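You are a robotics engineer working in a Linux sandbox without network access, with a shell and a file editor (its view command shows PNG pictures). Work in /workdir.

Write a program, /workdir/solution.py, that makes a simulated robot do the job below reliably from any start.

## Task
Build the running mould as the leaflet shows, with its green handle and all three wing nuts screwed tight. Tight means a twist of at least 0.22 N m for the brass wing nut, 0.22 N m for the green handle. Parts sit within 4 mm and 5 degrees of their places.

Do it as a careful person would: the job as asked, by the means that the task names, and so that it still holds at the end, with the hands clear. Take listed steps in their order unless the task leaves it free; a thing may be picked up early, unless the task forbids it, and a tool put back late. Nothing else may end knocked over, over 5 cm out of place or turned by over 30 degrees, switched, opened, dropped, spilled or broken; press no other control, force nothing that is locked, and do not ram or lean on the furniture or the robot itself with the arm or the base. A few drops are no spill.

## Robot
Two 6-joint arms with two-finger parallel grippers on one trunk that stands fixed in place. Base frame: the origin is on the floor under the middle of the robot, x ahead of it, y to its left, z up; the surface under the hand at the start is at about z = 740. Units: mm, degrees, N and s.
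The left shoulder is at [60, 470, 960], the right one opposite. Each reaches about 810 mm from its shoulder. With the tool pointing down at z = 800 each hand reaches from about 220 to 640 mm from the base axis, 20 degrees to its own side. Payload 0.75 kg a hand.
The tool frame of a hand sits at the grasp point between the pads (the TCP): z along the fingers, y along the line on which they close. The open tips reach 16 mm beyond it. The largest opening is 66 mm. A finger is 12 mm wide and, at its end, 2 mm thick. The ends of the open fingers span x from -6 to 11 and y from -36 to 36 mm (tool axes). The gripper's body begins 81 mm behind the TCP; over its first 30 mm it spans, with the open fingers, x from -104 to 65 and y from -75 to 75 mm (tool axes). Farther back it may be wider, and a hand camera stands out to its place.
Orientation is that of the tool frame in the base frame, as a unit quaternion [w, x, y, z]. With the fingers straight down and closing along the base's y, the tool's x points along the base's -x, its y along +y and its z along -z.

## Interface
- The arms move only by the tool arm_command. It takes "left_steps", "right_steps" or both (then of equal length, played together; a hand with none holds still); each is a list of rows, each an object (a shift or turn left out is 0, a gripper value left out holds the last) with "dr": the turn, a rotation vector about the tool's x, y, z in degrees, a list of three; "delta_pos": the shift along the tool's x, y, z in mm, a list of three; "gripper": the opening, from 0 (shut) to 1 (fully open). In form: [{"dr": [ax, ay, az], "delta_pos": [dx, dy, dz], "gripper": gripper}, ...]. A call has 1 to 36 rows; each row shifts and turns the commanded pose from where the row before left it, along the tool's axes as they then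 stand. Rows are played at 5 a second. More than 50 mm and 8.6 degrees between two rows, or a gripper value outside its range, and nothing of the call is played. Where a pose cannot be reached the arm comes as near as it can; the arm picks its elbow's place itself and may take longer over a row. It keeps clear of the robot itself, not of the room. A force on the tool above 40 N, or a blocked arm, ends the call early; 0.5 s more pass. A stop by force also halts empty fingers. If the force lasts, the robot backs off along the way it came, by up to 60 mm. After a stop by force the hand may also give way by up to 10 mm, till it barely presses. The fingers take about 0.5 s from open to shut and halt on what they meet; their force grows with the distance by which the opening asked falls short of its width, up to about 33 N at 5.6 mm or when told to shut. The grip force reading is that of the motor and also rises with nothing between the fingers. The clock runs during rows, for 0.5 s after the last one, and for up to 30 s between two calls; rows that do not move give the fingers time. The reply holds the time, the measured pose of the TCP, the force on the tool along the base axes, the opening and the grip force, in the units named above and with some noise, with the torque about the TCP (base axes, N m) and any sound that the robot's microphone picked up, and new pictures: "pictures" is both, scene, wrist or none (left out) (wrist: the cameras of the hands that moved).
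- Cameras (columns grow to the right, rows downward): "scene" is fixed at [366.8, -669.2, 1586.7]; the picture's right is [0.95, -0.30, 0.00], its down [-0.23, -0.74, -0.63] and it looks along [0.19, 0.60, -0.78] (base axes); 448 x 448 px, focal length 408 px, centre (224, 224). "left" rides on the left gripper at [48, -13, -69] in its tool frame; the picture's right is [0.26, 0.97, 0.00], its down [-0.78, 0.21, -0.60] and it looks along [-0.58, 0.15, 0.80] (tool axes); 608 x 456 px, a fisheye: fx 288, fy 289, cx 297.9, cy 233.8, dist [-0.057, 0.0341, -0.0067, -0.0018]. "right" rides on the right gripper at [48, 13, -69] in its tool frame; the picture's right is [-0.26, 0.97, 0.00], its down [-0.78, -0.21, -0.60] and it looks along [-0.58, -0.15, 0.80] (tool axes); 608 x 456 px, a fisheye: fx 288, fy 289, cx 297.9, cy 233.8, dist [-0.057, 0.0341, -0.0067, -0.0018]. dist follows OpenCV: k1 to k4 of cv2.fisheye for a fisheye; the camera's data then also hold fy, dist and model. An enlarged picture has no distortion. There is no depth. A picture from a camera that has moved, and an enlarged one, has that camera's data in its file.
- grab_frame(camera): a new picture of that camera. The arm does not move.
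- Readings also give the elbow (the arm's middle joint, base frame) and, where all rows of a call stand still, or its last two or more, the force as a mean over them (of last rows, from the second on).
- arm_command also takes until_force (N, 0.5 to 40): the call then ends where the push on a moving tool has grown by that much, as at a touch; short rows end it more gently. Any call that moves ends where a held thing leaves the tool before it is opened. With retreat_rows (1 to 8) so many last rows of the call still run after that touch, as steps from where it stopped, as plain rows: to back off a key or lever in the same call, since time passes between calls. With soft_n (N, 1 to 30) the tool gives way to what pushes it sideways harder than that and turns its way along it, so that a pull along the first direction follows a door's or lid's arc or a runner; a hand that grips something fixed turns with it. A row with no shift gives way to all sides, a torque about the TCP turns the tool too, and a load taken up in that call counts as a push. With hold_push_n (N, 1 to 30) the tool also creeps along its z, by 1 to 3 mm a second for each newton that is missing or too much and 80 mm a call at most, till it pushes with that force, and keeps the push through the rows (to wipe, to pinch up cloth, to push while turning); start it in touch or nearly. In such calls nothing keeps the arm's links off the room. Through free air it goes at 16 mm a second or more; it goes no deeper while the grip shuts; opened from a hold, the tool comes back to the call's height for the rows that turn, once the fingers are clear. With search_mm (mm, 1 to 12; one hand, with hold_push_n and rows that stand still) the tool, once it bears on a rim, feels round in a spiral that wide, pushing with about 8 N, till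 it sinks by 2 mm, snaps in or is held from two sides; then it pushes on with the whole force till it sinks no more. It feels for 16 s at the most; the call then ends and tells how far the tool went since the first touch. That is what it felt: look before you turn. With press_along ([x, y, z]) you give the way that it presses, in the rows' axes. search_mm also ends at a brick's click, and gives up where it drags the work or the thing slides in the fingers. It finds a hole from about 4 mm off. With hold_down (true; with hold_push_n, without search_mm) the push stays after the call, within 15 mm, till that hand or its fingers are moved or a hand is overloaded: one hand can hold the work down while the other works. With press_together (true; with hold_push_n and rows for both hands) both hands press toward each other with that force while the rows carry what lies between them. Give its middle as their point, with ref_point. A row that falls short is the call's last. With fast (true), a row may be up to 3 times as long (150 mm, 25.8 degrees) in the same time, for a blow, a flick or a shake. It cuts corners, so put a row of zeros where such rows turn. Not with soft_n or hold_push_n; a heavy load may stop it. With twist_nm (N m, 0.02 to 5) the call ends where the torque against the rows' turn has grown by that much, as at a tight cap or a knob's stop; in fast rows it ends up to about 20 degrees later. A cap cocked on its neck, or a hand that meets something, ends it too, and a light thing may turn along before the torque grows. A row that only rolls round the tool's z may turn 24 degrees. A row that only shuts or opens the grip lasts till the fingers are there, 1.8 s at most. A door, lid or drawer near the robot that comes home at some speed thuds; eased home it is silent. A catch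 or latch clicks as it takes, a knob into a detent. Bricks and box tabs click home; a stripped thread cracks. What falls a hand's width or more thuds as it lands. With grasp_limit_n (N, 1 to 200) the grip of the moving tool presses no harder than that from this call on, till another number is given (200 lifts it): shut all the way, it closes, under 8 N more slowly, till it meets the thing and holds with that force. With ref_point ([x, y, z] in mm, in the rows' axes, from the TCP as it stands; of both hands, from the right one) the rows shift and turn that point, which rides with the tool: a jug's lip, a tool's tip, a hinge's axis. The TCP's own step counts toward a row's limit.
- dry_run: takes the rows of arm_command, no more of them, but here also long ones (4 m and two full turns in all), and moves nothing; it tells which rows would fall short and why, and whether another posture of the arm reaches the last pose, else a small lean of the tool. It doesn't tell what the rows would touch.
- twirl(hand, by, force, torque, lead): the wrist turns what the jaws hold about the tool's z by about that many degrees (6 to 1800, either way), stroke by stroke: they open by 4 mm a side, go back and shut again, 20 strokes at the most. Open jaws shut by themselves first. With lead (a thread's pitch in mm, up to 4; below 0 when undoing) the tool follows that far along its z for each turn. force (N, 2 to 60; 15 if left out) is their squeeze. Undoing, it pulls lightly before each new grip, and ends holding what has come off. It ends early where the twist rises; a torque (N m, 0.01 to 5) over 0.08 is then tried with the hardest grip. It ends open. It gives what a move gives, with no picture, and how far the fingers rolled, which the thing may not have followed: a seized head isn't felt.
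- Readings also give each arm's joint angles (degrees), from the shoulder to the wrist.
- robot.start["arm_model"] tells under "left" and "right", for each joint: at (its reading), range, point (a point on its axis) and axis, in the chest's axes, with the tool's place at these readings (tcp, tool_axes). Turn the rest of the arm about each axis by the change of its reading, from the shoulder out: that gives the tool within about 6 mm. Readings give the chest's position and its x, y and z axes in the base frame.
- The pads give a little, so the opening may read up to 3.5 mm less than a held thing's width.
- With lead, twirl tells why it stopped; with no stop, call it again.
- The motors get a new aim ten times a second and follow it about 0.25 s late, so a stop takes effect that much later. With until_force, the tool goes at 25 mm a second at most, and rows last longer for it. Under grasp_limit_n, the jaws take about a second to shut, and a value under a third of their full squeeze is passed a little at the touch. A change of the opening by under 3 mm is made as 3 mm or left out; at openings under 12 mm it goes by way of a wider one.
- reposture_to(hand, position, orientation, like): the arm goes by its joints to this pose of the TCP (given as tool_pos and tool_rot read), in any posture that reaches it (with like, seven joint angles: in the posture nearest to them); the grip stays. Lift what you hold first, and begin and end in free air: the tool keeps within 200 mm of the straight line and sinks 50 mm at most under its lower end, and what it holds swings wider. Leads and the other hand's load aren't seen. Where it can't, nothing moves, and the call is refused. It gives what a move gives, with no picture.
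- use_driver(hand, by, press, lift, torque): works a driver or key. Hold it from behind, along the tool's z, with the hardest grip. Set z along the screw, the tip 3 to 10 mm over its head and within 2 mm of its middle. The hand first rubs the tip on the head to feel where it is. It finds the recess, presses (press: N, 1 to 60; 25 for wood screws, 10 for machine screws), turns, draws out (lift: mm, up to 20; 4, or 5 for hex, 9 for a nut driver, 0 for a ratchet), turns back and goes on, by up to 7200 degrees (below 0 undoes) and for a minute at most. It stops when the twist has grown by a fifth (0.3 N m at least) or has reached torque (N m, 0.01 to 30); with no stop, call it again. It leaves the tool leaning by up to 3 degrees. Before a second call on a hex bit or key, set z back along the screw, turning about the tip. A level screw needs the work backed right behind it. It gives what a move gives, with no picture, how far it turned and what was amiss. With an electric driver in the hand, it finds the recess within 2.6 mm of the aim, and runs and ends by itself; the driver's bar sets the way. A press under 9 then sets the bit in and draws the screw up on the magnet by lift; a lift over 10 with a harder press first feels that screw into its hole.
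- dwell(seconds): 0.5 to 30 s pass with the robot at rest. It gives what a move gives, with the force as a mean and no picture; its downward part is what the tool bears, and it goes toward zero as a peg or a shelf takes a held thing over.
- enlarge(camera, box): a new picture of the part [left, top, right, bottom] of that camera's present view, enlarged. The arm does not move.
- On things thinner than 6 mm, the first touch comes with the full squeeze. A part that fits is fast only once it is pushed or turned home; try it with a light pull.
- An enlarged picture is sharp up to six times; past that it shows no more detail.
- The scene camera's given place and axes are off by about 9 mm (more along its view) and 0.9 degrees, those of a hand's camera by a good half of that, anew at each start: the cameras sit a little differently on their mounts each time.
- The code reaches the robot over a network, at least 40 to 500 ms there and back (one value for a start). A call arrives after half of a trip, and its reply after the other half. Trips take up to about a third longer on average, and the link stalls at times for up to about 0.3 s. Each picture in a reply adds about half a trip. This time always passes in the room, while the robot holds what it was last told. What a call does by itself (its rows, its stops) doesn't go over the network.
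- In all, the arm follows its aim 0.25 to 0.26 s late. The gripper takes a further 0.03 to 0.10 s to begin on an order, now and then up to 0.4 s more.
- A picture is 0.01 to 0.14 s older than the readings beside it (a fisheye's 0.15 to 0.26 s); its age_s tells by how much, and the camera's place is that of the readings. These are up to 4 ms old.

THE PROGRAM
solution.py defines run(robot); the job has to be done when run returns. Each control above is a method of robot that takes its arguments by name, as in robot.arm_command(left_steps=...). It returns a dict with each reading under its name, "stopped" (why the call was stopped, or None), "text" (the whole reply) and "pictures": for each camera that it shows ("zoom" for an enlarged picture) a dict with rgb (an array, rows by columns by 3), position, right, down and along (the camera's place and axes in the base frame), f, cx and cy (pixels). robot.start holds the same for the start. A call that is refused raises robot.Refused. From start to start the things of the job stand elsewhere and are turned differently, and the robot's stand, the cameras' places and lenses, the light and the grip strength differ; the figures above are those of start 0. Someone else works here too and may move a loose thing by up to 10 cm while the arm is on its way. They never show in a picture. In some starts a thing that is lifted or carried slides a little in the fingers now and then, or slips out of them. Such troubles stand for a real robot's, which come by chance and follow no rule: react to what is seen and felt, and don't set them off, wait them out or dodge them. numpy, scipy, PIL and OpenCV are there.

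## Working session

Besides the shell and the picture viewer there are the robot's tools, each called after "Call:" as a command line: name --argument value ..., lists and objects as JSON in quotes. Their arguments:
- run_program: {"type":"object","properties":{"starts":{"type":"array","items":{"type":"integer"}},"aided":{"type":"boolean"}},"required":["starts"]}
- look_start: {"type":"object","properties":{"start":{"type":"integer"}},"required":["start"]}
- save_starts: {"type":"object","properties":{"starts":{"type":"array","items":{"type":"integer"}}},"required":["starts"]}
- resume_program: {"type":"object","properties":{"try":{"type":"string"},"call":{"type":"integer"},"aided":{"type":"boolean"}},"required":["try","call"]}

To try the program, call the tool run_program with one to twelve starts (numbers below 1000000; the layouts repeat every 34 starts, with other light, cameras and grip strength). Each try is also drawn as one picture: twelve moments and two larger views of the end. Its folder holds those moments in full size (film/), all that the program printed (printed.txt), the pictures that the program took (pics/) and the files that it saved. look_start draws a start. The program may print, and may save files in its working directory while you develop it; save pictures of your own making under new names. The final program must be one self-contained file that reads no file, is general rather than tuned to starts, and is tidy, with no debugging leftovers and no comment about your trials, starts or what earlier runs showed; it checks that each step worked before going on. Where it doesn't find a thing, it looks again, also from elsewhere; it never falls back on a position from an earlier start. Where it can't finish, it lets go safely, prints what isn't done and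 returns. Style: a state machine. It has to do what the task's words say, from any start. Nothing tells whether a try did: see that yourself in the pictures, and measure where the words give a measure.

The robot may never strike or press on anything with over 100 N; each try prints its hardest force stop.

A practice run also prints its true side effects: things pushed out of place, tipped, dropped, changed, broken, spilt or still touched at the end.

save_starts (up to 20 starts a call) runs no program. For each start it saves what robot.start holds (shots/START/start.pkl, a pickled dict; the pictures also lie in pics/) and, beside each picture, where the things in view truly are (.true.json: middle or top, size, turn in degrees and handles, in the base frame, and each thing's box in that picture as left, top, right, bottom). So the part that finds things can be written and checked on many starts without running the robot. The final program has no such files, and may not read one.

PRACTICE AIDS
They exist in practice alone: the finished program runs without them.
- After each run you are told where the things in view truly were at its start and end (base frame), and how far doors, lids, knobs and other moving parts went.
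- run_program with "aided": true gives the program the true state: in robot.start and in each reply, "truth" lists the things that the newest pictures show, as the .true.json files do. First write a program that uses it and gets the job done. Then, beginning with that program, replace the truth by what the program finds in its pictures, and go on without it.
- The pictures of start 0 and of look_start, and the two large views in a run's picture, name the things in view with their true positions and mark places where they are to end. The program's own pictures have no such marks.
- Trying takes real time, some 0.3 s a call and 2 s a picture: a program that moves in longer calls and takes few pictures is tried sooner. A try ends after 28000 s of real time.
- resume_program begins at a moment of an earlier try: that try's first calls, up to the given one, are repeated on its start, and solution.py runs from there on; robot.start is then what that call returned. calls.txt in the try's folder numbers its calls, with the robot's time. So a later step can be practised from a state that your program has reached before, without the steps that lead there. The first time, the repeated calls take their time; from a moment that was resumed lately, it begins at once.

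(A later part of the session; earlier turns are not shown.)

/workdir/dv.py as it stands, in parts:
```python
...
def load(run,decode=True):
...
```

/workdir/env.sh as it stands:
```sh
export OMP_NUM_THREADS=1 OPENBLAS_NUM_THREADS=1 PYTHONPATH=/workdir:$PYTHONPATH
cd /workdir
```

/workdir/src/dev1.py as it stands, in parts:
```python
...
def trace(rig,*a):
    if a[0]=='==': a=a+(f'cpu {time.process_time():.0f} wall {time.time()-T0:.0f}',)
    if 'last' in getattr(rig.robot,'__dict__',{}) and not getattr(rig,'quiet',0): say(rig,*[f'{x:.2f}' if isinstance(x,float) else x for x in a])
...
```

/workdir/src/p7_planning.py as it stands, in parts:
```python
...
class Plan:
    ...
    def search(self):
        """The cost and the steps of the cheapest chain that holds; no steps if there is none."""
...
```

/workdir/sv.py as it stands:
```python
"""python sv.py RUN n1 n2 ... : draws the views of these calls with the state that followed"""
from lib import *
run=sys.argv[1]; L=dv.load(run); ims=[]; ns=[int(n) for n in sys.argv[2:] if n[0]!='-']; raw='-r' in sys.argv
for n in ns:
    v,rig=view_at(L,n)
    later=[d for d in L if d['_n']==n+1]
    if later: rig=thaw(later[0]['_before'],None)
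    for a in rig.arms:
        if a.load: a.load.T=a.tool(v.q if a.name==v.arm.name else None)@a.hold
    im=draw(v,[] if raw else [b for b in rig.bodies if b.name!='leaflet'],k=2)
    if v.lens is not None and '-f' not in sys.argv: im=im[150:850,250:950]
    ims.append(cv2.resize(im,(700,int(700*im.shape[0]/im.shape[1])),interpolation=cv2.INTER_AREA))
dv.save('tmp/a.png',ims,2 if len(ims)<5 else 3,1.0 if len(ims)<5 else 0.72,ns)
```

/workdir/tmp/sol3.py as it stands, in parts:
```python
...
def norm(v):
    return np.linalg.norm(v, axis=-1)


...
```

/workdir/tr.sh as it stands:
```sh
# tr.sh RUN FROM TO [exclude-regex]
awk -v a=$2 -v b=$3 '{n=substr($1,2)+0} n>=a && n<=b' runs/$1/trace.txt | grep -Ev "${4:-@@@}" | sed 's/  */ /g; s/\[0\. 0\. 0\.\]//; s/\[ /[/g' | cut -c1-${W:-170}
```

Call:
run_program --starts '[4,25,1,16,14,9]' --aided true

```text
start 4: the program ran to its end; ended at 3218 s after 1914 calls; force stops 0; side effects: none; picture: runs/045_start4/film.png
truly, at the start (base frame, mm): mould slipper middle [526.0, -266.0, 791.0], turned 1.0 degrees; mould stock middle [414.0, 195.0, 791.0], turned -98.0 degrees; zinc template middle [556.0, 410.0, 744.0], turned -113.0 degrees; red brace middle [406.0, -102.0, 746.0], turned -100.0 degrees; red brace middle [535.0, 17.0, 746.0], turned 64.0 degrees; green handle middle [489.0, -527.0, 757.0], turned -25.0 degrees; brass wing nut middle [443.0, -348.0, 748.0], turned 163.0 degrees; brass wing nut middle [782.0, -396.0, 748.0], turned -5.0 degrees; brass wing nut middle [525.0, -163.0, 748.0], turned -39.0 degrees; template rest middle [488.0, 300.0, 781.0], turned -90.0 degrees
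truly, at the end (base frame, mm): mould slipper middle [399.0, 83.0, 791.0], turned 27.0 degrees; mould stock middle [370.0, 139.0, 791.0], turned 27.0 degrees; zinc template middle [364.0, 150.0, 777.0], turned 27.0 degrees; red brace middle [318.0, 120.0, 818.0], turned -101.0 degrees; red brace middle [417.0, 168.0, 830.0], turned 156.0 degrees; green handle middle [395.0, 90.0, 834.0], turned 100.0 degrees; brass wing nut middle [301.0, 33.0, 834.0], turned -104.0 degrees; brass wing nut middle [335.0, 206.0, 845.0], turned -38.0 degrees; brass wing nut middle [497.0, 132.0, 846.0], turned -39.0 degrees
HIGH_NUT: there is no free way to move the nut
HIGH_NUT: the nut has tipped in the fingers
STOCK_NUT: the nut is not tight yet
STOCK_NUT: the nut is not tight yet
STOCK_NUT: the nut is not on its stud
Not done: stock nut

start 25: the program ran to its end; ended at 1336 s after 737 calls; force stops 0; side effects: none; picture: runs/045_start25/film.png
truly, at the start (base frame, mm): mould slipper middle [470.0, -7.0, 791.0], turned -28.0 degrees; mould stock middle [519.0, 141.0, 791.0], turned -104.0 degrees; zinc template middle [398.0, 373.0, 783.0], turned -33.0 degrees; red brace middle [447.0, -196.0, 746.0], turned -37.0 degrees; red brace middle [335.0, -437.0, 746.0], turned -53.0 degrees; green handle middle [595.0, -163.0, 757.0], turned 156.0 degrees; brass wing nut middle [669.0, -350.0, 748.0], turned -159.0 degrees; brass wing nut middle [461.0, -402.0, 748.0], turned -44.0 degrees; brass wing nut middle [275.0, -207.0, 748.0], turned -34.0 degrees; template rest middle [363.0, 315.0, 781.0], turned -100.0 degrees; leaflet middle [768.0, -80.0, 873.0], turned -96.0 degrees
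truly, at the end (base frame, mm): mould slipper middle [353.0, -8.0, 791.0], turned -39.0 degrees; mould stock middle [393.0, 42.0, 791.0], turned -39.0 degrees; red brace middle [447.0, -196.0, 746.0], turned -37.0 degrees; red brace middle [335.0, -437.0, 746.0], turned -53.0 degrees; green handle middle [607.0, -79.0, 762.0], turned -34.0 degrees; brass wing nut middle [669.0, -350.0, 748.0], turned -159.0 degrees; brass wing nut middle [461.0, -402.0, 748.0], turned -44.0 degrees; brass wing nut middle [275.0, -207.0, 748.0], turned -34.0 degrees; template rest middle [363.0, 315.0, 781.0], turned -100.0 degrees
TEMPLATE: no free way for the left arm
HANDLE: the handle has slipped out of the fingers
HANDLE: the handle has not slid as meant
HANDLE: the handle does not get to its place
Not done: handle, low brace, high brace, low nut, high nut, stock nut

start 1: the program ran to its end; ended at 2828 s after 1752 calls; force stops 0; side effects: none; picture: runs/045_start1/film.png
truly, at the start (base frame, mm): mould slipper middle [345.0, 26.0, 791.0], turned -105.0 degrees; mould stock middle [528.0, 226.0, 791.0], turned -70.0 degrees; zinc template middle [361.0, 394.0, 789.0], turned -90.0 degrees; red brace middle [539.0, 54.0, 746.0], turned -177.0 degrees; red brace middle [575.0, -387.0, 746.0], turned -139.0 degrees; green handle middle [433.0, -220.0, 757.0], turned 34.0 degrees; brass wing nut middle [313.0, -314.0, 748.0], turned 58.0 degrees; brass wing nut middle [575.0, -80.0, 748.0], turned -159.0 degrees; brass wing nut middle [477.0, -60.0, 748.0], turned -60.0 degrees; template rest middle [362.0, 394.0, 781.0], turned -90.0 degrees
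truly, at the end (base frame, mm): mould slipper middle [287.0, 170.0, 791.0], turned -81.0 degrees; mould stock middle [352.0, 179.0, 791.0], turned -82.0 degrees; zinc template middle [364.0, 181.0, 777.0], turned -82.0 degrees; red brace middle [349.0, 234.0, 818.0], turned 150.0 degrees; red brace middle [365.0, 126.0, 830.0], turned -133.0 degrees; green handle middle [295.0, 171.0, 834.0], turned -136.0 degrees; brass wing nut middle [304.0, 61.0, 846.0], turned -40.0 degrees; brass wing nut middle [426.0, 190.0, 845.0], turned -19.0 degrees; brass wing nut middle [271.0, 279.0, 834.0], turned 160.0 degrees; template rest middle [362.0, 394.0, 781.0], turned -90.0 degrees
STOCK_NUT: the nut is not tight yet
All steps are done.

start 16: the program ran to its end; ended at 3304 s after 1653 calls; force stops 0; side effects: none; picture: runs/045_start16/film.png
truly, at the start (base frame, mm): mould slipper middle [515.0, 81.0, 791.0], turned 1.0 degrees; mould stock middle [494.0, 254.0, 791.0], turned -108.0 degrees; zinc template middle [440.0, 503.0, 744.0], turned -86.0 degrees; red brace middle [623.0, -72.0, 746.0], turned 69.0 degrees; red brace middle [566.0, -250.0, 746.0], turned -29.0 degrees; green handle middle [401.0, -64.0, 757.0], turned -65.0 degrees; brass wing nut middle [717.0, -245.0, 748.0], turned 42.0 degrees; brass wing nut middle [378.0, -245.0, 748.0], turned 113.0 degrees; brass wing nut middle [373.0, -316.0, 748.0], turned -88.0 degrees; template rest middle [492.0, 397.0, 781.0], turned -120.0 degrees
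truly, at the end (base frame, mm): mould slipper middle [335.0, 91.0, 791.0], turned -78.0 degrees; mould stock middle [398.0, 104.0, 791.0], turned -78.0 degrees; zinc template middle [410.0, 107.0, 777.0], turned -78.0 degrees; red brace middle [393.0, 158.0, 818.0], turned 154.0 degrees; red brace middle [415.0, 53.0, 830.0], turned 50.0 degrees; green handle middle [343.0, 93.0, 834.0], turned -117.0 degrees; brass wing nut middle [472.0, 120.0, 846.0], turned 38.0 degrees; brass wing nut middle [312.0, 199.0, 834.0], turned -20.0 degrees; brass wing nut middle [358.0, -17.0, 846.0], turned 80.0 degrees; template rest middle [492.0, 397.0, 781.0], turned -120.0 degrees
LOW_BRACE: the brace is not where it was
HIGH_NUT: the nut has tipped in the fingers
STOCK_NUT: the right arm cannot reach [ 709. -250.  758.]
STOCK_NUT: the nut is not tight yet
STOCK_NUT: the nut is not on its stud
Not done: stock nut

start 14: the program ran to its end; ended at 2683 s after 1660 calls; force stops 0; side effects: none; picture: runs/045_start14/film.png
truly, at the start (base frame, mm): mould slipper middle [440.0, 43.0, 791.0], turned -173.0 degrees; mould stock middle [432.0, 160.0, 791.0], turned -98.0 degrees; zinc template middle [350.0, 431.0, 744.0], turned -93.0 degrees; red brace middle [470.0, -325.0, 746.0], turned -180.0 degrees; red brace middle [250.0, -136.0, 746.0], turned -92.0 degrees; green handle middle [348.0, -52.0, 757.0], turned -17.0 degrees; brass wing nut middle [447.0, -235.0, 748.0], turned -89.0 degrees; brass wing nut middle [486.0, -503.0, 748.0], turned 156.0 degrees; brass wing nut middle [559.0, -194.0, 748.0], turned 72.0 degrees; template rest middle [388.0, 350.0, 781.0], turned -90.0 degrees; leaflet middle [748.0, -58.0, 873.0], turned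 -93.0 degrees
truly, at the end (base frame, mm): mould slipper middle [319.0, -7.0, 791.0], turned 137.0 degrees; mould stock middle [276.0, -54.0, 791.0], turned 138.0 degrees; zinc template middle [267.0, -63.0, 777.0], turned 138.0 degrees; red brace middle [232.0, -21.0, 830.0], turned -94.0 degrees; red brace middle [313.0, -95.0, 818.0], turned 9.0 degrees; green handle middle [313.0, -13.0, 834.0], turned 94.0 degrees; brass wing nut middle [238.0, 67.0, 846.0], turned 93.0 degrees; brass wing nut middle [301.0, -240.0, 749.0], turned 90.0 degrees; brass wing nut middle [400.0, -82.0, 834.0], turned 67.0 degrees; template rest middle [388.0, 350.0, 781.0], turned -90.0 degrees
SLIPPER: the slipper has slipped out of the fingers
HIGH_NUT: the nut has tipped in the fingers
STOCK_NUT: the nut has tipped in the fingers
STOCK_NUT: the nut has tipped in the fingers
STOCK_NUT: the nut has tipped in the fingers
Not done: stock nut

start 9: the program ran to its end; ended at 540 s after 291 calls; force stops 3, the hardest at 51 N; side effects: horse template is still touched; picture: runs/045_start9/film.png
truly, at the start (base frame, mm): mould slipper middle [479.0, 119.0, 791.0], turned 81.0 degrees; mould stock middle [466.0, 302.0, 791.0], turned -87.0 degrees; zinc template middle [621.0, 569.0, 752.0], turned 110.0 degrees; red brace middle [670.0, -104.0, 746.0], turned 74.0 degrees; red brace middle [719.0, -243.0, 746.0], turned 0.0 degrees; green handle middle [610.0, -414.0, 757.0], turned -3.0 degrees; brass wing nut middle [388.0, -186.0, 748.0], turned 1.0 degrees; brass wing nut middle [465.0, -114.0, 748.0], turned 63.0 degrees; brass wing nut middle [601.0, -307.0, 748.0], turned -25.0 degrees
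truly, at the end (base frame, mm): mould slipper middle [382.0, 94.0, 791.0], turned -76.0 degrees; mould stock middle [445.0, 110.0, 791.0], turned -75.0 degrees; zinc template middle [232.0, 604.0, 1026.0], turned -174.0 degrees; red brace middle [670.0, -104.0, 746.0], turned 74.0 degrees; red brace middle [719.0, -243.0, 746.0], turned 0.0 degrees; green handle middle [610.0, -414.0, 757.0], turned -3.0 degrees; brass wing nut middle [388.0, -186.0, 748.0], turned 1.0 degrees; brass wing nut middle [601.0, -307.0, 748.0], turned -25.0 degrees
TEMPLATE: the template was not gripped as meant: the fingers closed to 0 mm
RECOVER: the left arm was stopped: stopped in row 25 (left hand): the force on the tool passed its limit at 42 N (the readings are from after the stop); the commanded pose is now the measured one
RECOVER: the left arm was stopped: stopped in row 5 (left hand): the force on the tool passed its limit at 41 N (the readings are from after the stop); the commanded pose is now the measured one
Not done: template, handle, low brace, high brace, low nut, high nut, stock nut
GIVE_UP: the left arm was stopped: stopped in row 5 (left hand): the force on the tool passed its limit at 51 N (the readings are from after the stop); the commanded pose is now the measured one
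```

```bash
. /workdir/env.sh; cd /workdir; grep "==" runs/045_start1/trace.txt | cut -c1-60 | tr '\n' ';'; echo; n=$(grep -m1 "== STOCK_NUT" runs/045_start1/trace.txt | sed 's/\[\([0-9]*\)\].*/\1/'); bash tr.sh 045_start1 $n 1760 'track|inspect|feed|confirm' | cut -c1-150 | awk '/twist/{printf "%s/%s ",$3,$4;next}{print}' | tail -52
```

```text
[0] == SURVEY cpu 0 wall 0;[72] == PREPARE cpu 65 wall 293;[72] == SLIPPER cpu 106 wall 415;[124] == STOCK cpu 140 wall 568;[209] == TEMPLATE cpu 144 wall 701;[646] == HANDLE cpu 172 wall 1370;[872] == LOW_BRACE cpu 183 wall 1824;[985] == HIGH_BRACE cpu 191 wall 2010;[1064] == LOW_NUT cpu 196 wall 2151;[1245] == HIGH_NUT cpu 209 wall 2618;[1429] == STOCK_NUT cpu 223 wall 3204;[1620] == RECOVER cpu 235 wall 3809;[1691] == STOCK_NUT cpu 237 wall 3934;[1739] == CHECK cpu 238 wall 4071;
[1429] == STOCK_NUT cpu 223 wall 3204
[1429] nut rS(575,-92|t15) rA(329,-34|t34) lA(329,-34|t99) lD(580,240|t45) lD(580,240|t0) lG(425,187|t0)
[1446] nut rA(329,-34|t34) lA(329,-34|t99) lD(580,240|t45) lD(580,240|t0) lG(425,187|t0)
[1455] taker sees 0.66 [0.68 -0.28 -3.63 0.81 0.34 0.09]
[1458] taker sees 0.64 [0.4 0.11 0.17 0.36 -0.33 0.64]
[1465] nut lD(540,280|t45) lD(540,280|t0) lG(425,187|t0)
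[1475] nut lS(540,279|t1) lG(425,187|t0)
[1492] nut lG(425,187|t1)
[1518] thread -1.18 -2.18 -158.49 39.60
[1522] sight nut 0.71 height -3.29 yaw -24.38 [0.24 0.06 -0.27 -0.05]
[1527] stroke 21.64 181.35 0.10 39.60
[1532] sight nut 0.73 height -4.11 yaw 154.39 [0.4 0.1 -0.17 0.11]
[1535] stroke 20.20 180.12 0.08 39.60
[1540] sight nut 0.72 height -4.70 yaw -25.61 [0.49 0.11 -0.11 0.12]
[1545] stroke 20.32 179.90 0.12 39.10
[1550] sight nut 0.75 height -5.34 yaw 154.50 [0.39 0.11 0.03 0.02]
[1554] stroke 20.70 180.48 0.11 38.90
[1559] sight nut 0.73 height -5.84 yaw -26.05 [0.38 0.09 0.05 -0.08]
[1562] stroke 19.83 179.40 0.08 38.60
[1567] sight nut 0.72 height -6.38 yaw 154.39 [0.3 0.06 0.03 -0.16]
[1572] stroke 21.01 180.69 0.11 39.10
[1577] sight nut 0.71 height -7.09 yaw -26.38 [0.32 0.14 0.03 -0.08]
[1583] stroke 20.40 129.80 -0.19 39.60
[1596] pressing [0.01 0.85 -0.18] 27.90
[1598] sight nut 0.72 height -6.75 yaw -155.71 [0.34 0.26 0.41 0.47]
[1601] sight nut 0.72 height -6.76 yaw -155.88 [0.19 0.33 0.17 -0.17]
9.92/0.07 19.61/0.06 29.48/0.03 39.78/0.05 49.61/0.14 59.38/0.16 69.63/0.17 79.50/0.17 89.26/0.20 99.70/0.21 109.08/0.22 [1614] stroke 150.91 109.08 0.22 22.10
[1617] sight nut 0.71 height -7.45 yaw 133.83 [0.21 0.87 0.01 38.79]
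[1620] Setback screw_on:2593>wrench:2441 : the nut is not tight yet
[1620] == RECOVER cpu 235 wall 3809
[1691] == STOCK_NUT cpu 237 wall 3934
[1695] sight nut 0.72 height -7.24 yaw 133.77 [0.36 0.08 -0.02 -0.06]
[1698] sight nut 0.74 height -7.65 yaw 133.56 [0.38 0.06 -0.04 -0.2 ]
[1701] stroke 0.49 5.44 -0.18 39.60
[1713] pressing [-0.09 -0.08 -0.22] 27.90
[1715] sight nut 0.77 height -6.94 yaw 128.39 [0.5 0.04 0.05 0.27]
[1718] sight nut 0.66 height -7.01 yaw 128.20 [0.27 -0.06 0.34 -0.19]
9.71/0.05 19.78/0.06 29.76/0.05 39.37/0.15 49.19/0.22 59.19/0.24 69.19/0.22 79.29/0.26 89.09/0.31 92.79/0.35 96.80/0.44 100.68/0.51 104.80/0.56 [1733] stroke 74.91 104.80 0.56 22.60
[1736] sight nut 0.66 height -7.57 yaw 62.49 [0.34 -0.25 -0.13 39.1 ]
[1739] == CHECK cpu 238 wall 4071
[1748] STOCK 0.60 [0.38 0.1 -0. 0.41 0.06 0.09]
[1748] TEMPLATE 0.74 [0.02 -1.46 -0.29 -0.67 -0.18 0.07]
[1748] HANDLE 0.71 [0.21 0.05 0.58 -0.57 0.49 -0.06]
[1748] LOW_BRACE 0.75 [0.38 -0.34 -0.07 -0.55 -0.07 0.23]
[1748] HIGH_BRACE 0.69 [-0.26 0.51 0.42 0.24 0.42 0.34]
[1748] LOW_NUT 0.58 [-0.29 0.1 1.19 0.66 0.42 0.89]
[1748] HIGH_NUT 0.62 [0.05 0.25 0.25 -0.34 0.88 0.21]
[1748] STOCK_NUT 0.66 [0.61 -0.42 0.21 -0.62 -0.17 -0.1 ]
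```

```bash
. /workdir/env.sh; cd /workdir; cat > tw.sh <<'EOF'
bash tr.sh $1 $2 $3 "${4:-track|inspect|feed|confirm}" | cut -c1-150 | awk '/twist/{printf "%s/%s ",$3,$4;next}{print}'
EOF
bash tw.sh 045_start4 1600 1920 | tail -32; echo; bash tw.sh 045_start16 1450 1660 | tail -22
```

```text
[1632] stroke 20.32 179.73 0.08 39.50
[1637] sight nut 0.80 height -6.65 yaw -143.92 [-0.03 -0.43 -0.07 -0.14]
[1644] stroke 20.12 115.88 -0.12 39.50
[1656] pressing [0.87 0.63 0.31] 34.39
[1658] sight nut 0.79 height -6.98 yaw 99.94 [-0.05 -0.14 0.25 -0.26]
[1661] sight nut 0.82 height -7.22 yaw 100.06 [-0.13 -0.07 0.14 0.12]
9.60/0.08 19.99/0.03 29.34/0.04 39.49/0.15 49.21/0.15 58.99/0.15 69.30/0.14 79.40/0.16 89.38/0.22 99.20/0.18 109.31/0.24 [1674] stroke 164.12 109.31 0.24 22.40
[1677] sight nut 0.78 height -7.40 yaw 29.31 [-0.31 -0.12 0.11 38.57]
[1680] Setback screw_on:2593>wrench:2441 : the nut is not tight yet
[1680] == RECOVER cpu 271 wall 3842
[1750] == STOCK_NUT cpu 272 wall 3962
[1754] sight nut 0.76 height -7.33 yaw 29.30 [-0.12 -0.28 -0.27 -0.02]
[1757] sight nut 0.77 height -7.39 yaw 29.10 [-0.09 -0.42 -0.06 -0.19]
[1762] stroke 12.91 5.48 -0.21 39.10
[1773] pressing [0.15 1.95 0.52] 52.06
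[1775] sight nut 0.81 height -7.88 yaw 23.81 [0.33 -0.3 -0.03 0.19]
[1778] sight nut 0.76 height -7.64 yaw 23.98 [0. -0.25 0.2 0.17]
9.52/0.08 19.74/0.06 29.83/0.04 39.70/0.12 49.66/0.15 59.60/0.17 69.65/0.16 79.61/0.21 89.72/0.15 99.75/0.24 109.40/0.35 [1791] stroke 87.23 109.40 0.35 21.70
[1794] sight nut 0.73 height -7.16 yaw -47.06 [1.82 0.79 0.44 38.35]
[1797] Setback screw_on:2593>wrench:2441 : the nut is not tight yet
[1797] == RECOVER cpu 274 wall 4086
[1867] == STOCK_NUT cpu 275 wall 4205
[1871] sight nut 0.76 height -7.64 yaw -46.42 [-1.5 -0.79 -0.34 0.65]
[1874] sight nut 0.77 height -7.52 yaw -46.31 [0.05 -0.15 0.4 0.11]
[1878] stroke 115.82 1.90 -0.35 39.50
[1889] pressing [1.75 1.63 0.73] 52.06
[1891] sight nut 0.75 height -7.31 yaw -48.51 [-0.45 -0.35 -0.12 -0.3 ]
[1894] sight nut 0.81 height -7.24 yaw -48.26 [-0.25 -0.39 -0.02 0.25]
9.62/0.03 19.54/0.04 29.53/0.05 39.23/0.25 48.92/0.50 52.91/0.62 56.73/0.63 60.73/0.75 [1904] stroke 15.74 60.73 0.75 22.40
[1907] sight nut 0.33 height -6.22 yaw -72.67 [-0.02 0.24 0.37 36.31]
[1907] Lost screw_on:2593>wrench:2437>sight:2295 : the nut is not on its stud
[1907] == GIVE_UP cpu 278 wall 4314

[1484] stroke 20.63 179.97 0.09 38.50
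[1489] sight nut 0.78 height -4.04 yaw -26.93 [0.06 0.94 0.24 -0.26]
[1496] stroke 20.69 180.07 0.15 39.60
[1501] sight nut 0.76 height -4.70 yaw 153.07 [0.16 0.08 0. 0.07]
[1506] stroke 20.74 180.03 0.10 39.60
[1511] sight nut 0.76 height -5.38 yaw -27.03 [0.14 0.07 -0.09 -0.06]
[1517] stroke 20.62 180.23 0.11 37.70
[1522] sight nut 0.78 height -6.11 yaw 152.64 [-0.28 1.51 0.06 -0.11]
[1527] stroke 20.52 180.28 0.12 38.10
[1532] sight nut 0.76 height -6.85 yaw -27.50 [-0.2 1.05 -0.22 0.15]
[1539] stroke 20.42 143.57 -0.15 39.20
[1551] pressing [-0.08 0.42 -0.26] 26.06
[1553] sight nut 0.75 height -6.58 yaw -171.77 [0.29 -0.77 0.54 -0.7 ]
[1556] sight nut 0.73 height -6.96 yaw -171.78 [0.03 -0.13 -0.12 -0.01]
9.67/0.07 19.86/0.05 29.76/0.10 39.88/0.07 49.82/0.08 59.72/0.14 69.18/0.17 79.50/0.18 89.55/0.12 99.49/0.14 109.78/0.12 [1570] stroke 136.93 109.78 0.12 22.60
[1573] sight nut 0.75 height -6.85 yaw 117.71 [-0.05 2.95 0.51 39.27]
[1576] Setback screw_on:2593>wrench:2441 : the nut is not tight yet
[1576] == RECOVER cpu 292 wall 4164
[1647] == STOCK_NUT cpu 294 wall 4292
[1651] sight nut 0.30 height -7.14 yaw 122.40 [0.39 -1.75 -0.61 4.69]
[1651] Lost screw_on:2589>run_down:2359>clasp:2337>straddle:2320>sight:2295 : the nut is not on its stud
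[1651] == GIVE_UP cpu 294 wall 4299
```

```bash
. /workdir/env.sh; cd /workdir; timeout 200 python sv.py 045_start4 1894 1907; cp tmp/a.png tmp/a1.png; timeout 200 python sv.py 045_start16 1573 1651; python -c "
import cv2,numpy as np
a,b=cv2.imread('tmp/a1.png'),cv2.imread('tmp/a.png'); cv2.imwrite('tmp/a.png',cv2.resize(np.vstack([a,b]),None,fx=0.8,fy=0.8,interpolation=cv2.INTER_AREA))"; bash tr.sh 045_start4 1904 1907 zzz | cut -c1-150;  bash tr.sh 045_start16 1647 1651 zzz | cut -c1-150
```

```text
[1904] twist 60.73 0.75 22.40
[1904] stroke 15.74 60.73 0.75 22.40
[1907] track 0.59 787 [-2.21 -0.51 -0.27 -3.07] stock yaw 0.15
[1907] sight nut 0.33 height -6.22 yaw -72.67 [-0.02 0.24 0.37 36.31]
[1907] Lost screw_on:2593>wrench:2437>sight:2295 : the nut is not on its stud
[1907] == GIVE_UP cpu 278 wall 4314
[1647] == STOCK_NUT cpu 294 wall 4292
[1651] track 0.66 743 [0.22 -0.44 -0.02 -0.04] stock yaw 0.90
[1651] sight nut 0.30 height -7.14 yaw 122.40 [0.39 -1.75 -0.61 4.69]
[1651] Lost screw_on:2589>run_down:2359>clasp:2337>straddle:2320>sight:2295 : the nut is not on its stud
[1651] == GIVE_UP cpu 294 wall 4299
```

View /workdir/tmp/a.png

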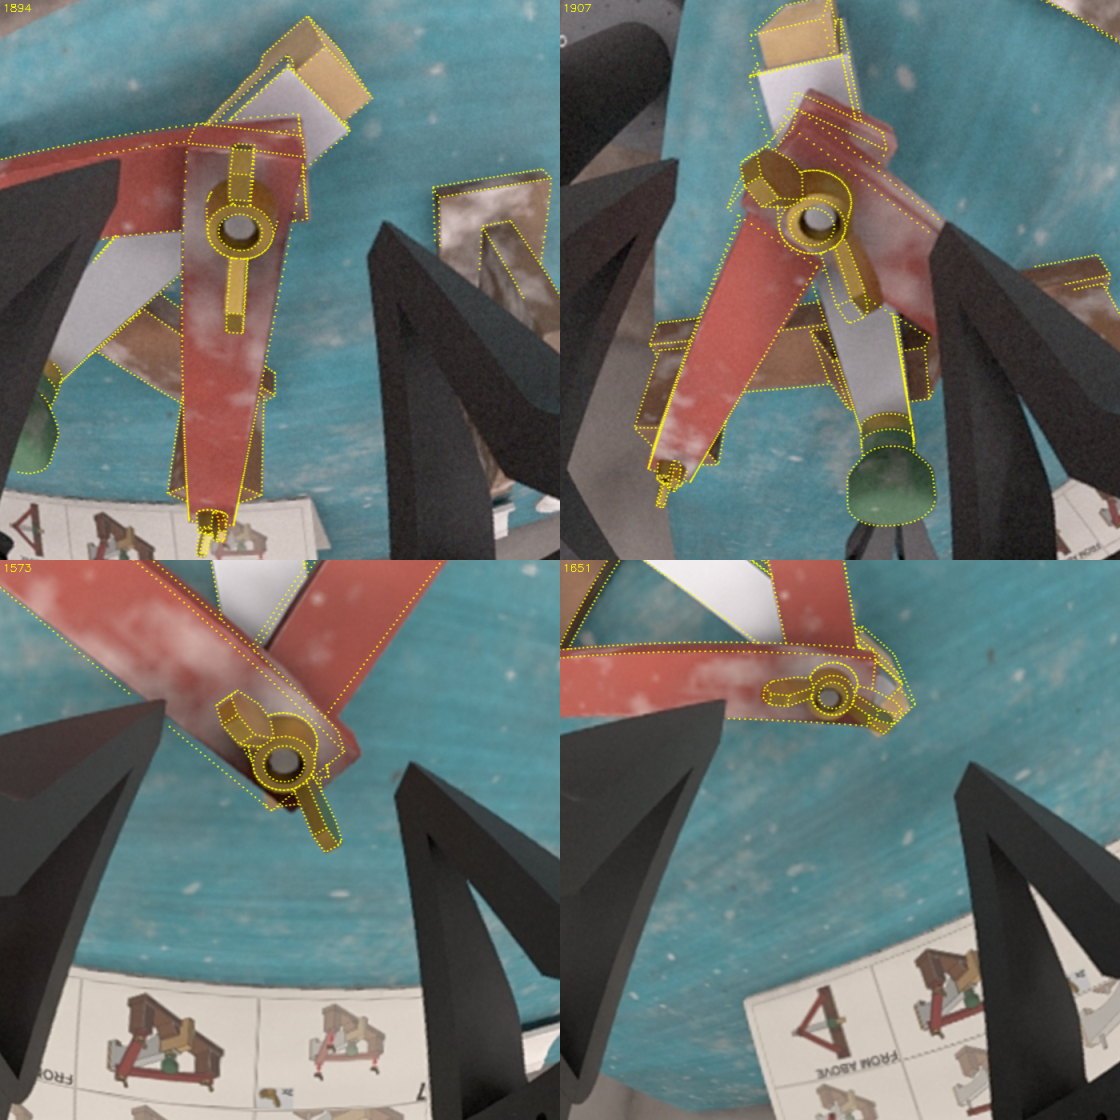

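```bash
. /workdir/env.sh; cd /workdir; for r in 14 4 16; do grep -B11 "tipped in" runs/045_start$r/trace.txt | grep -v "track\|^--" | cut -c1-130 | sed 's/Setback.*/TIPPED/' | awk '/inspect/{printf "%s insp %s %s %s %s %s %s %s w%s\n",$1,$4,$5,$6,$7,$8,$9,$10,$11;next}{print}'; done | head -64
```

```text
[1144] insp 0.76 [-1.12 0.55 0.12 -0.46 -0.11 -0.47] w39.40
[1144] nut rD(460,-240|t45) rD(460,-240|t0) rG(238,63|t0)
[1148] insp 0.71 [ 0.37 0.07 -0.47 0.03 0.49 w0.02]
[1154] confirm nut 0.71 [-0.07 -0.12 -0.35  0.65  1.11  0.13]
[1154] nut rS(460,-240|t1) rG(238,63|t0)
[1158] confirm nut 0.72 [-1.43 -0.5  -0.07 -0.63 -0.22  0.07]
[1162] confirm nut 0.73 [-0.16  0.12 -0.17  0.18 -0.36 -0.12]
[1167] insp 0.65 [ 0.14 0.47 -0.43 -0.04 -0.37 w-0.26]
[1167] nut rG(238,63|t0)
[1170] insp 0.65 [-0.25 -2.7 -0.23 8.21 1.11 -2.33] w38.60
[1170] TIPPED
[1415] insp 0.78 [-0.4 0.12 0.65 0.38 -0.2 0.7 w]
[1415] nut rD(500,-520|t45) rD(500,-520|t0) rG(222,-111|t0)
[1418] insp 0.71 [ 0.43 0.06 -0.57 0.16 0.44 w0.09]
[1424] confirm nut 0.69 [ 0.32 -0.03 -0.18  1.21  0.42  0.34]
[1424] nut rS(500,-520|t1) rG(222,-111|t0)
[1428] confirm nut 0.78 [-0.23 -0.2  -0.43 -1.33 -0.71  0.01]
[1432] confirm nut 0.82 [ 0.27 -0.39 -0.22 -0.05 -0.14  0.09]
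[1438] insp 0.74 [ 0.03 0.28 0.22 0.22 0.25 w-0.06]
[1438] nut rG(222,-111|t1)
[1442] insp 0.57 [-0.05 -2.29 -1.69 6.25 0.09 -3.55] w38.40
[1442] TIPPED
[1442] == RECOVER cpu 340 wall 3209
[1445] insp 0.59 [ 0.12 -0.6 -0.37 4.38 -0.88 w2.44]
[1451] confirm nut 0.70 [ 0.79  0.95 -0.11  0.42  0.54 -1.49]
[1520] == STOCK_NUT cpu 343 wall 3343
[1520] nut rS(301,-238|t1) rG(222,-111|t0)
[1524] confirm nut 0.77 [ 0.54 -0.47 -0.45 -0.85 -1.04  0.17]
[1527] confirm nut 0.78 [ 0.25 -0.05 -0.37  0.26  0.1   0.19]
[1532] insp 0.70 [-0.21 0.32 0.22 0.18 0.11 0.09] w39.40
[1532] nut rG(222,-111|t0)
[1536] insp 0.75 [ 0.18 -2.04 -1.3 6.67 0.2 w-0.98]
[1536] TIPPED
[1628] insp 0.62 [-0.18 0.48 0.04 -0.1 0.07 0.07] w39.40
[1628] nut rG(222,-111|t0)
[1631] insp 0.83 [ 0.06 1.13 0.59 -3.52 0.47 w1.14]
[1635] insp 0.80 [-0.03 0.08 0.1 -0.57 0.17 -0.25] w39.30
[1638] feed [-0.1 -0.8  3.3] tip 0.1
[1641] feed [-0.5  0.6  1.8] tip 0.5
[1644] feed [ 0.9 -2.4 -0.1] tip 7.5
[1647] insp 0.79 [ 0.14 0.14 -0.5 -0.66 -0.45 w-0.18]
[1647] TIPPED
[1234] insp 0.70 [ 0.23 0.4 -0.79 -0.15 -0.02 w0.1
[1234] nut lD(420,440|t45) lD(420,440|t0) lG(489,137|t0)
[1238] insp 0.68 [ 0.11 -0.02 -0.15 0.13 -0.02 w-0.09]
[1244] confirm nut 0.64 [-0.45  0.37 -0.14 -0.35  1.34 -0.34]
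[1244] nut lS(420,440|t1) lG(489,137|t0)
[1248] confirm nut 0.78 [ 0.55 -0.02 -0.46  0.55 -2.04  0.2 ]
[1254] confirm nut 0.76 [ 0.03  0.41 -0.25  0.03  0.1   0.06]
[1259] insp 0.63 [ 0.51 0.48 0.22 -0.18 0.27 w-0.03]
[1259] nut lG(489,137|t0)
[1262] insp 0.78 [ 0.32 1.63 -0.3 -5.5 -0.33 w1.08]
[1262] TIPPED
[1042] insp 0.73 [-0.74 0.48 0.31 -0.38 -1.14 -0.16] w39.60
[1042] nut lD(340,-160|t44) rD(340,-160|t0) rG(356,-22|t0)
[1047] insp 0.64 [-0.2 0.19 1.27 -0.81 2.97 -0.79] w39.60
[1053] confirm nut 0.71 [-0.19  0.55 -0.99 -0.6  -0.2   1.32]
[1053] nut rS(340,-159|t1) rG(356,-22|t0)
[1058] confirm nut 0.62 [-1.88  0.38  0.21  1.02  1.22  0.59]
[1061] confirm nut 0.61 [ 0.23 -0.01  0.36 -0.07  0.    0.02]
[1066] insp 0.60 [-0.14 0.26 -0.01 0.23 -0.29 0.15] w39.60
[1066] nut rG(356,-22|t0)
[1069] insp 0.70 [-0.12 -1.24 1.06 3.82 0.8 -1.02] w39.20
[1069] TIPPED
```

```bash
. /workdir/env.sh; cd /workdir; cat > t_sl.py <<'EOF'
import re,glob,sys,numpy as np
for f in sorted(glob.glob('runs/04[35]_*/trace.txt')):
    out=[];prev='';tr=[]
    for l in open(f):
        m=re.match(r'\[(\d+)\] inspect (\w+) (\S+) \[(.*?)\] (\S+)',l)
        if m:
            v=np.array(m[4].split(),float)
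            if re.search(r'\] nut [lr]G',prev): tr.append(round(v[3],1))
            if np.linalg.norm(v[:3])>2.5 or np.abs(v[3:]).max()>3.4: out.append(f'{m[1]}{m[2][:2]}({np.abs(v[:3]).max():.0f},{"xyz"[np.abs(v[3:]).argmax()]}{np.abs(v[3:]).max():.0f})')
        if 'slipped' in l: out.append('SLIP')
        if 'track' not in l: prev=l
    print(f[5:16],[float(x) for x in tr],' '.join(out)[:330])
EOF
python t_sl.py; cat > t_k.py <<'EOF'
from lib import *
L=dv.load(sys.argv[1],False)
for n in range(int(sys.argv[2]),int(sys.argv[3])+1):
    d=L[n]; rows=d['_kw'].get('left_steps') or d['_kw'].get('right_steps') or []
    print(n,d['_name'],len(rows),d.get('t'),d.get('left_width'),d.get('right_width'),d.get('right_grip_force'),d.get('right_force'),d.get('sound'),[(t['centre'],t.get('tilt')) for t in d.get('truth') or [] if 'nut' in t['name'] and t['centre'][2]>760 and t['centre'][2] not in (834,846)][:1])
EOF
python t_k.py 045_start14 1528 1536 | cut -c1-200
```

```text
043_start1/ [-0.2] 1630nu(4,y1)
043_start13 [] 225te(4,z2)
043_start25 [] 90sl(6,y5) SLIP 609te(8,y4) SLIP
043_start4/ [] 157te(3,z2) 307te(2,z2) 356te(2,y0)
043_start6/ [-0.1, 0.2] 368te(4,z2) 395te(6,y4) SLIP
043_start9/ [-0.1, 0.8, 0.6] 269te(6,y3) 502ha(4,y6) 899br(3,y0) 1256nu(1,y4)
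045_start1/ [0.3, -0.1, 0.1] 230te(2,x1)
045_start14 [0.2, 8.2, 0.4, 6.2, 6.7, -3.5] SLIP 291st(5,y4) 377te(7,z3) 1170nu(3,x8) 1442nu(2,x6) 1445nu(1,x4) 1536nu(2,x7) 1539nu(1,x5) 1631nu(1,x4)
045_start16 [-0.2, 3.8, 0.3, -0.1] 114sl(5,y3) 241te(7,z2) 1069nu(1,x4) 1073nu(2,x5)
045_start25 [] 90sl(4,y1) 239te(5,x1) 350ha(0,y5) SLIP
045_start4/ [0.8, -5.5, 0.2, 0.1] 302te(3,z2) 306te(4,y3) 462ha(10,y1) 822br(3,z0) 827br(3,y0) 1212nu(1,y6) 1262nu(2,x6) 1575nu(3,z1)
045_start9/ [] 91sl(3,x0) 257te(11,y6) 260te(7,y5)
1528 arm_command 8 2433.1 55.4 57.5 0.0 [0.2, 0.2, -1.8] None []
1529 arm_command 3 2434.4 55.4 39.4 33.0 [-0.1, -0.2, 1.5] None []
1530 arm_command 7 2436.4 55.4 39.4 32.9 [1.0, 0.0, -0.7] None [([304.0, -238.0, 795.0], 0)]
1531 arm_command 1 2437.2 55.4 39.4 32.8 [0.4, 0.2, -0.8] None [([304.0, -238.0, 795.0], 0)]
1532 grab_frame 0 None None None None None None [([304.0, -238.0, 795.0], 0)]
1533 arm_command 36 2446.9 55.4 39.3 32.0 [-1.0, -2.0, -0.8] None [([250.0, -160.0, 898.0], 5)]
1534 arm_command 23 2452.1 55.4 38.8 30.6 [-0.5, -2.3, -1.2] None [([222.0, -110.0, 878.0], 9)]
1535 arm_command 1 2452.8 55.4 38.8 30.6 [-0.9, -2.7, -0.2] None [([222.0, -110.0, 879.0], 9)]
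1536 grab_frame 0 None None None None None None [([222.0, -110.0, 879.0], 9)]
```

```bash
. /workdir/env.sh; cd /workdir; wc -l src/*.py
```

```text
    39 src/dev0.py
    56 src/dev1.py
    30 src/e2.py
    11 src/e3.py
    22 src/e4.py
    30 src/e5.py
    13 src/e6.py
     5 src/e7.py
     9 src/e8.py
     8 src/go.py
     6 src/go1.py
    45 src/kin0.py
   113 src/p1_geometry.py
   186 src/p2_shapes.py
   204 src/p3_vision.py
   287 src/p4_arms.py
   231 src/p5_motion.py
   200 src/p6_finding.py
   494 src/p7_planning.py
   309 src/p8_handling.py
   417 src/p9_building.py
   232 src/p9z_job.py
    75 src/vis0.py
    67 src/x0.py
    15 src/x1.py
    14 src/x2.py
    14 src/x3.py
    20 src/x4.py
     9 src/x5.py
    21 src/x6.py
    10 src/x7.py
    15 src/x8.py
    29 src/x9.py
  3236 total
```

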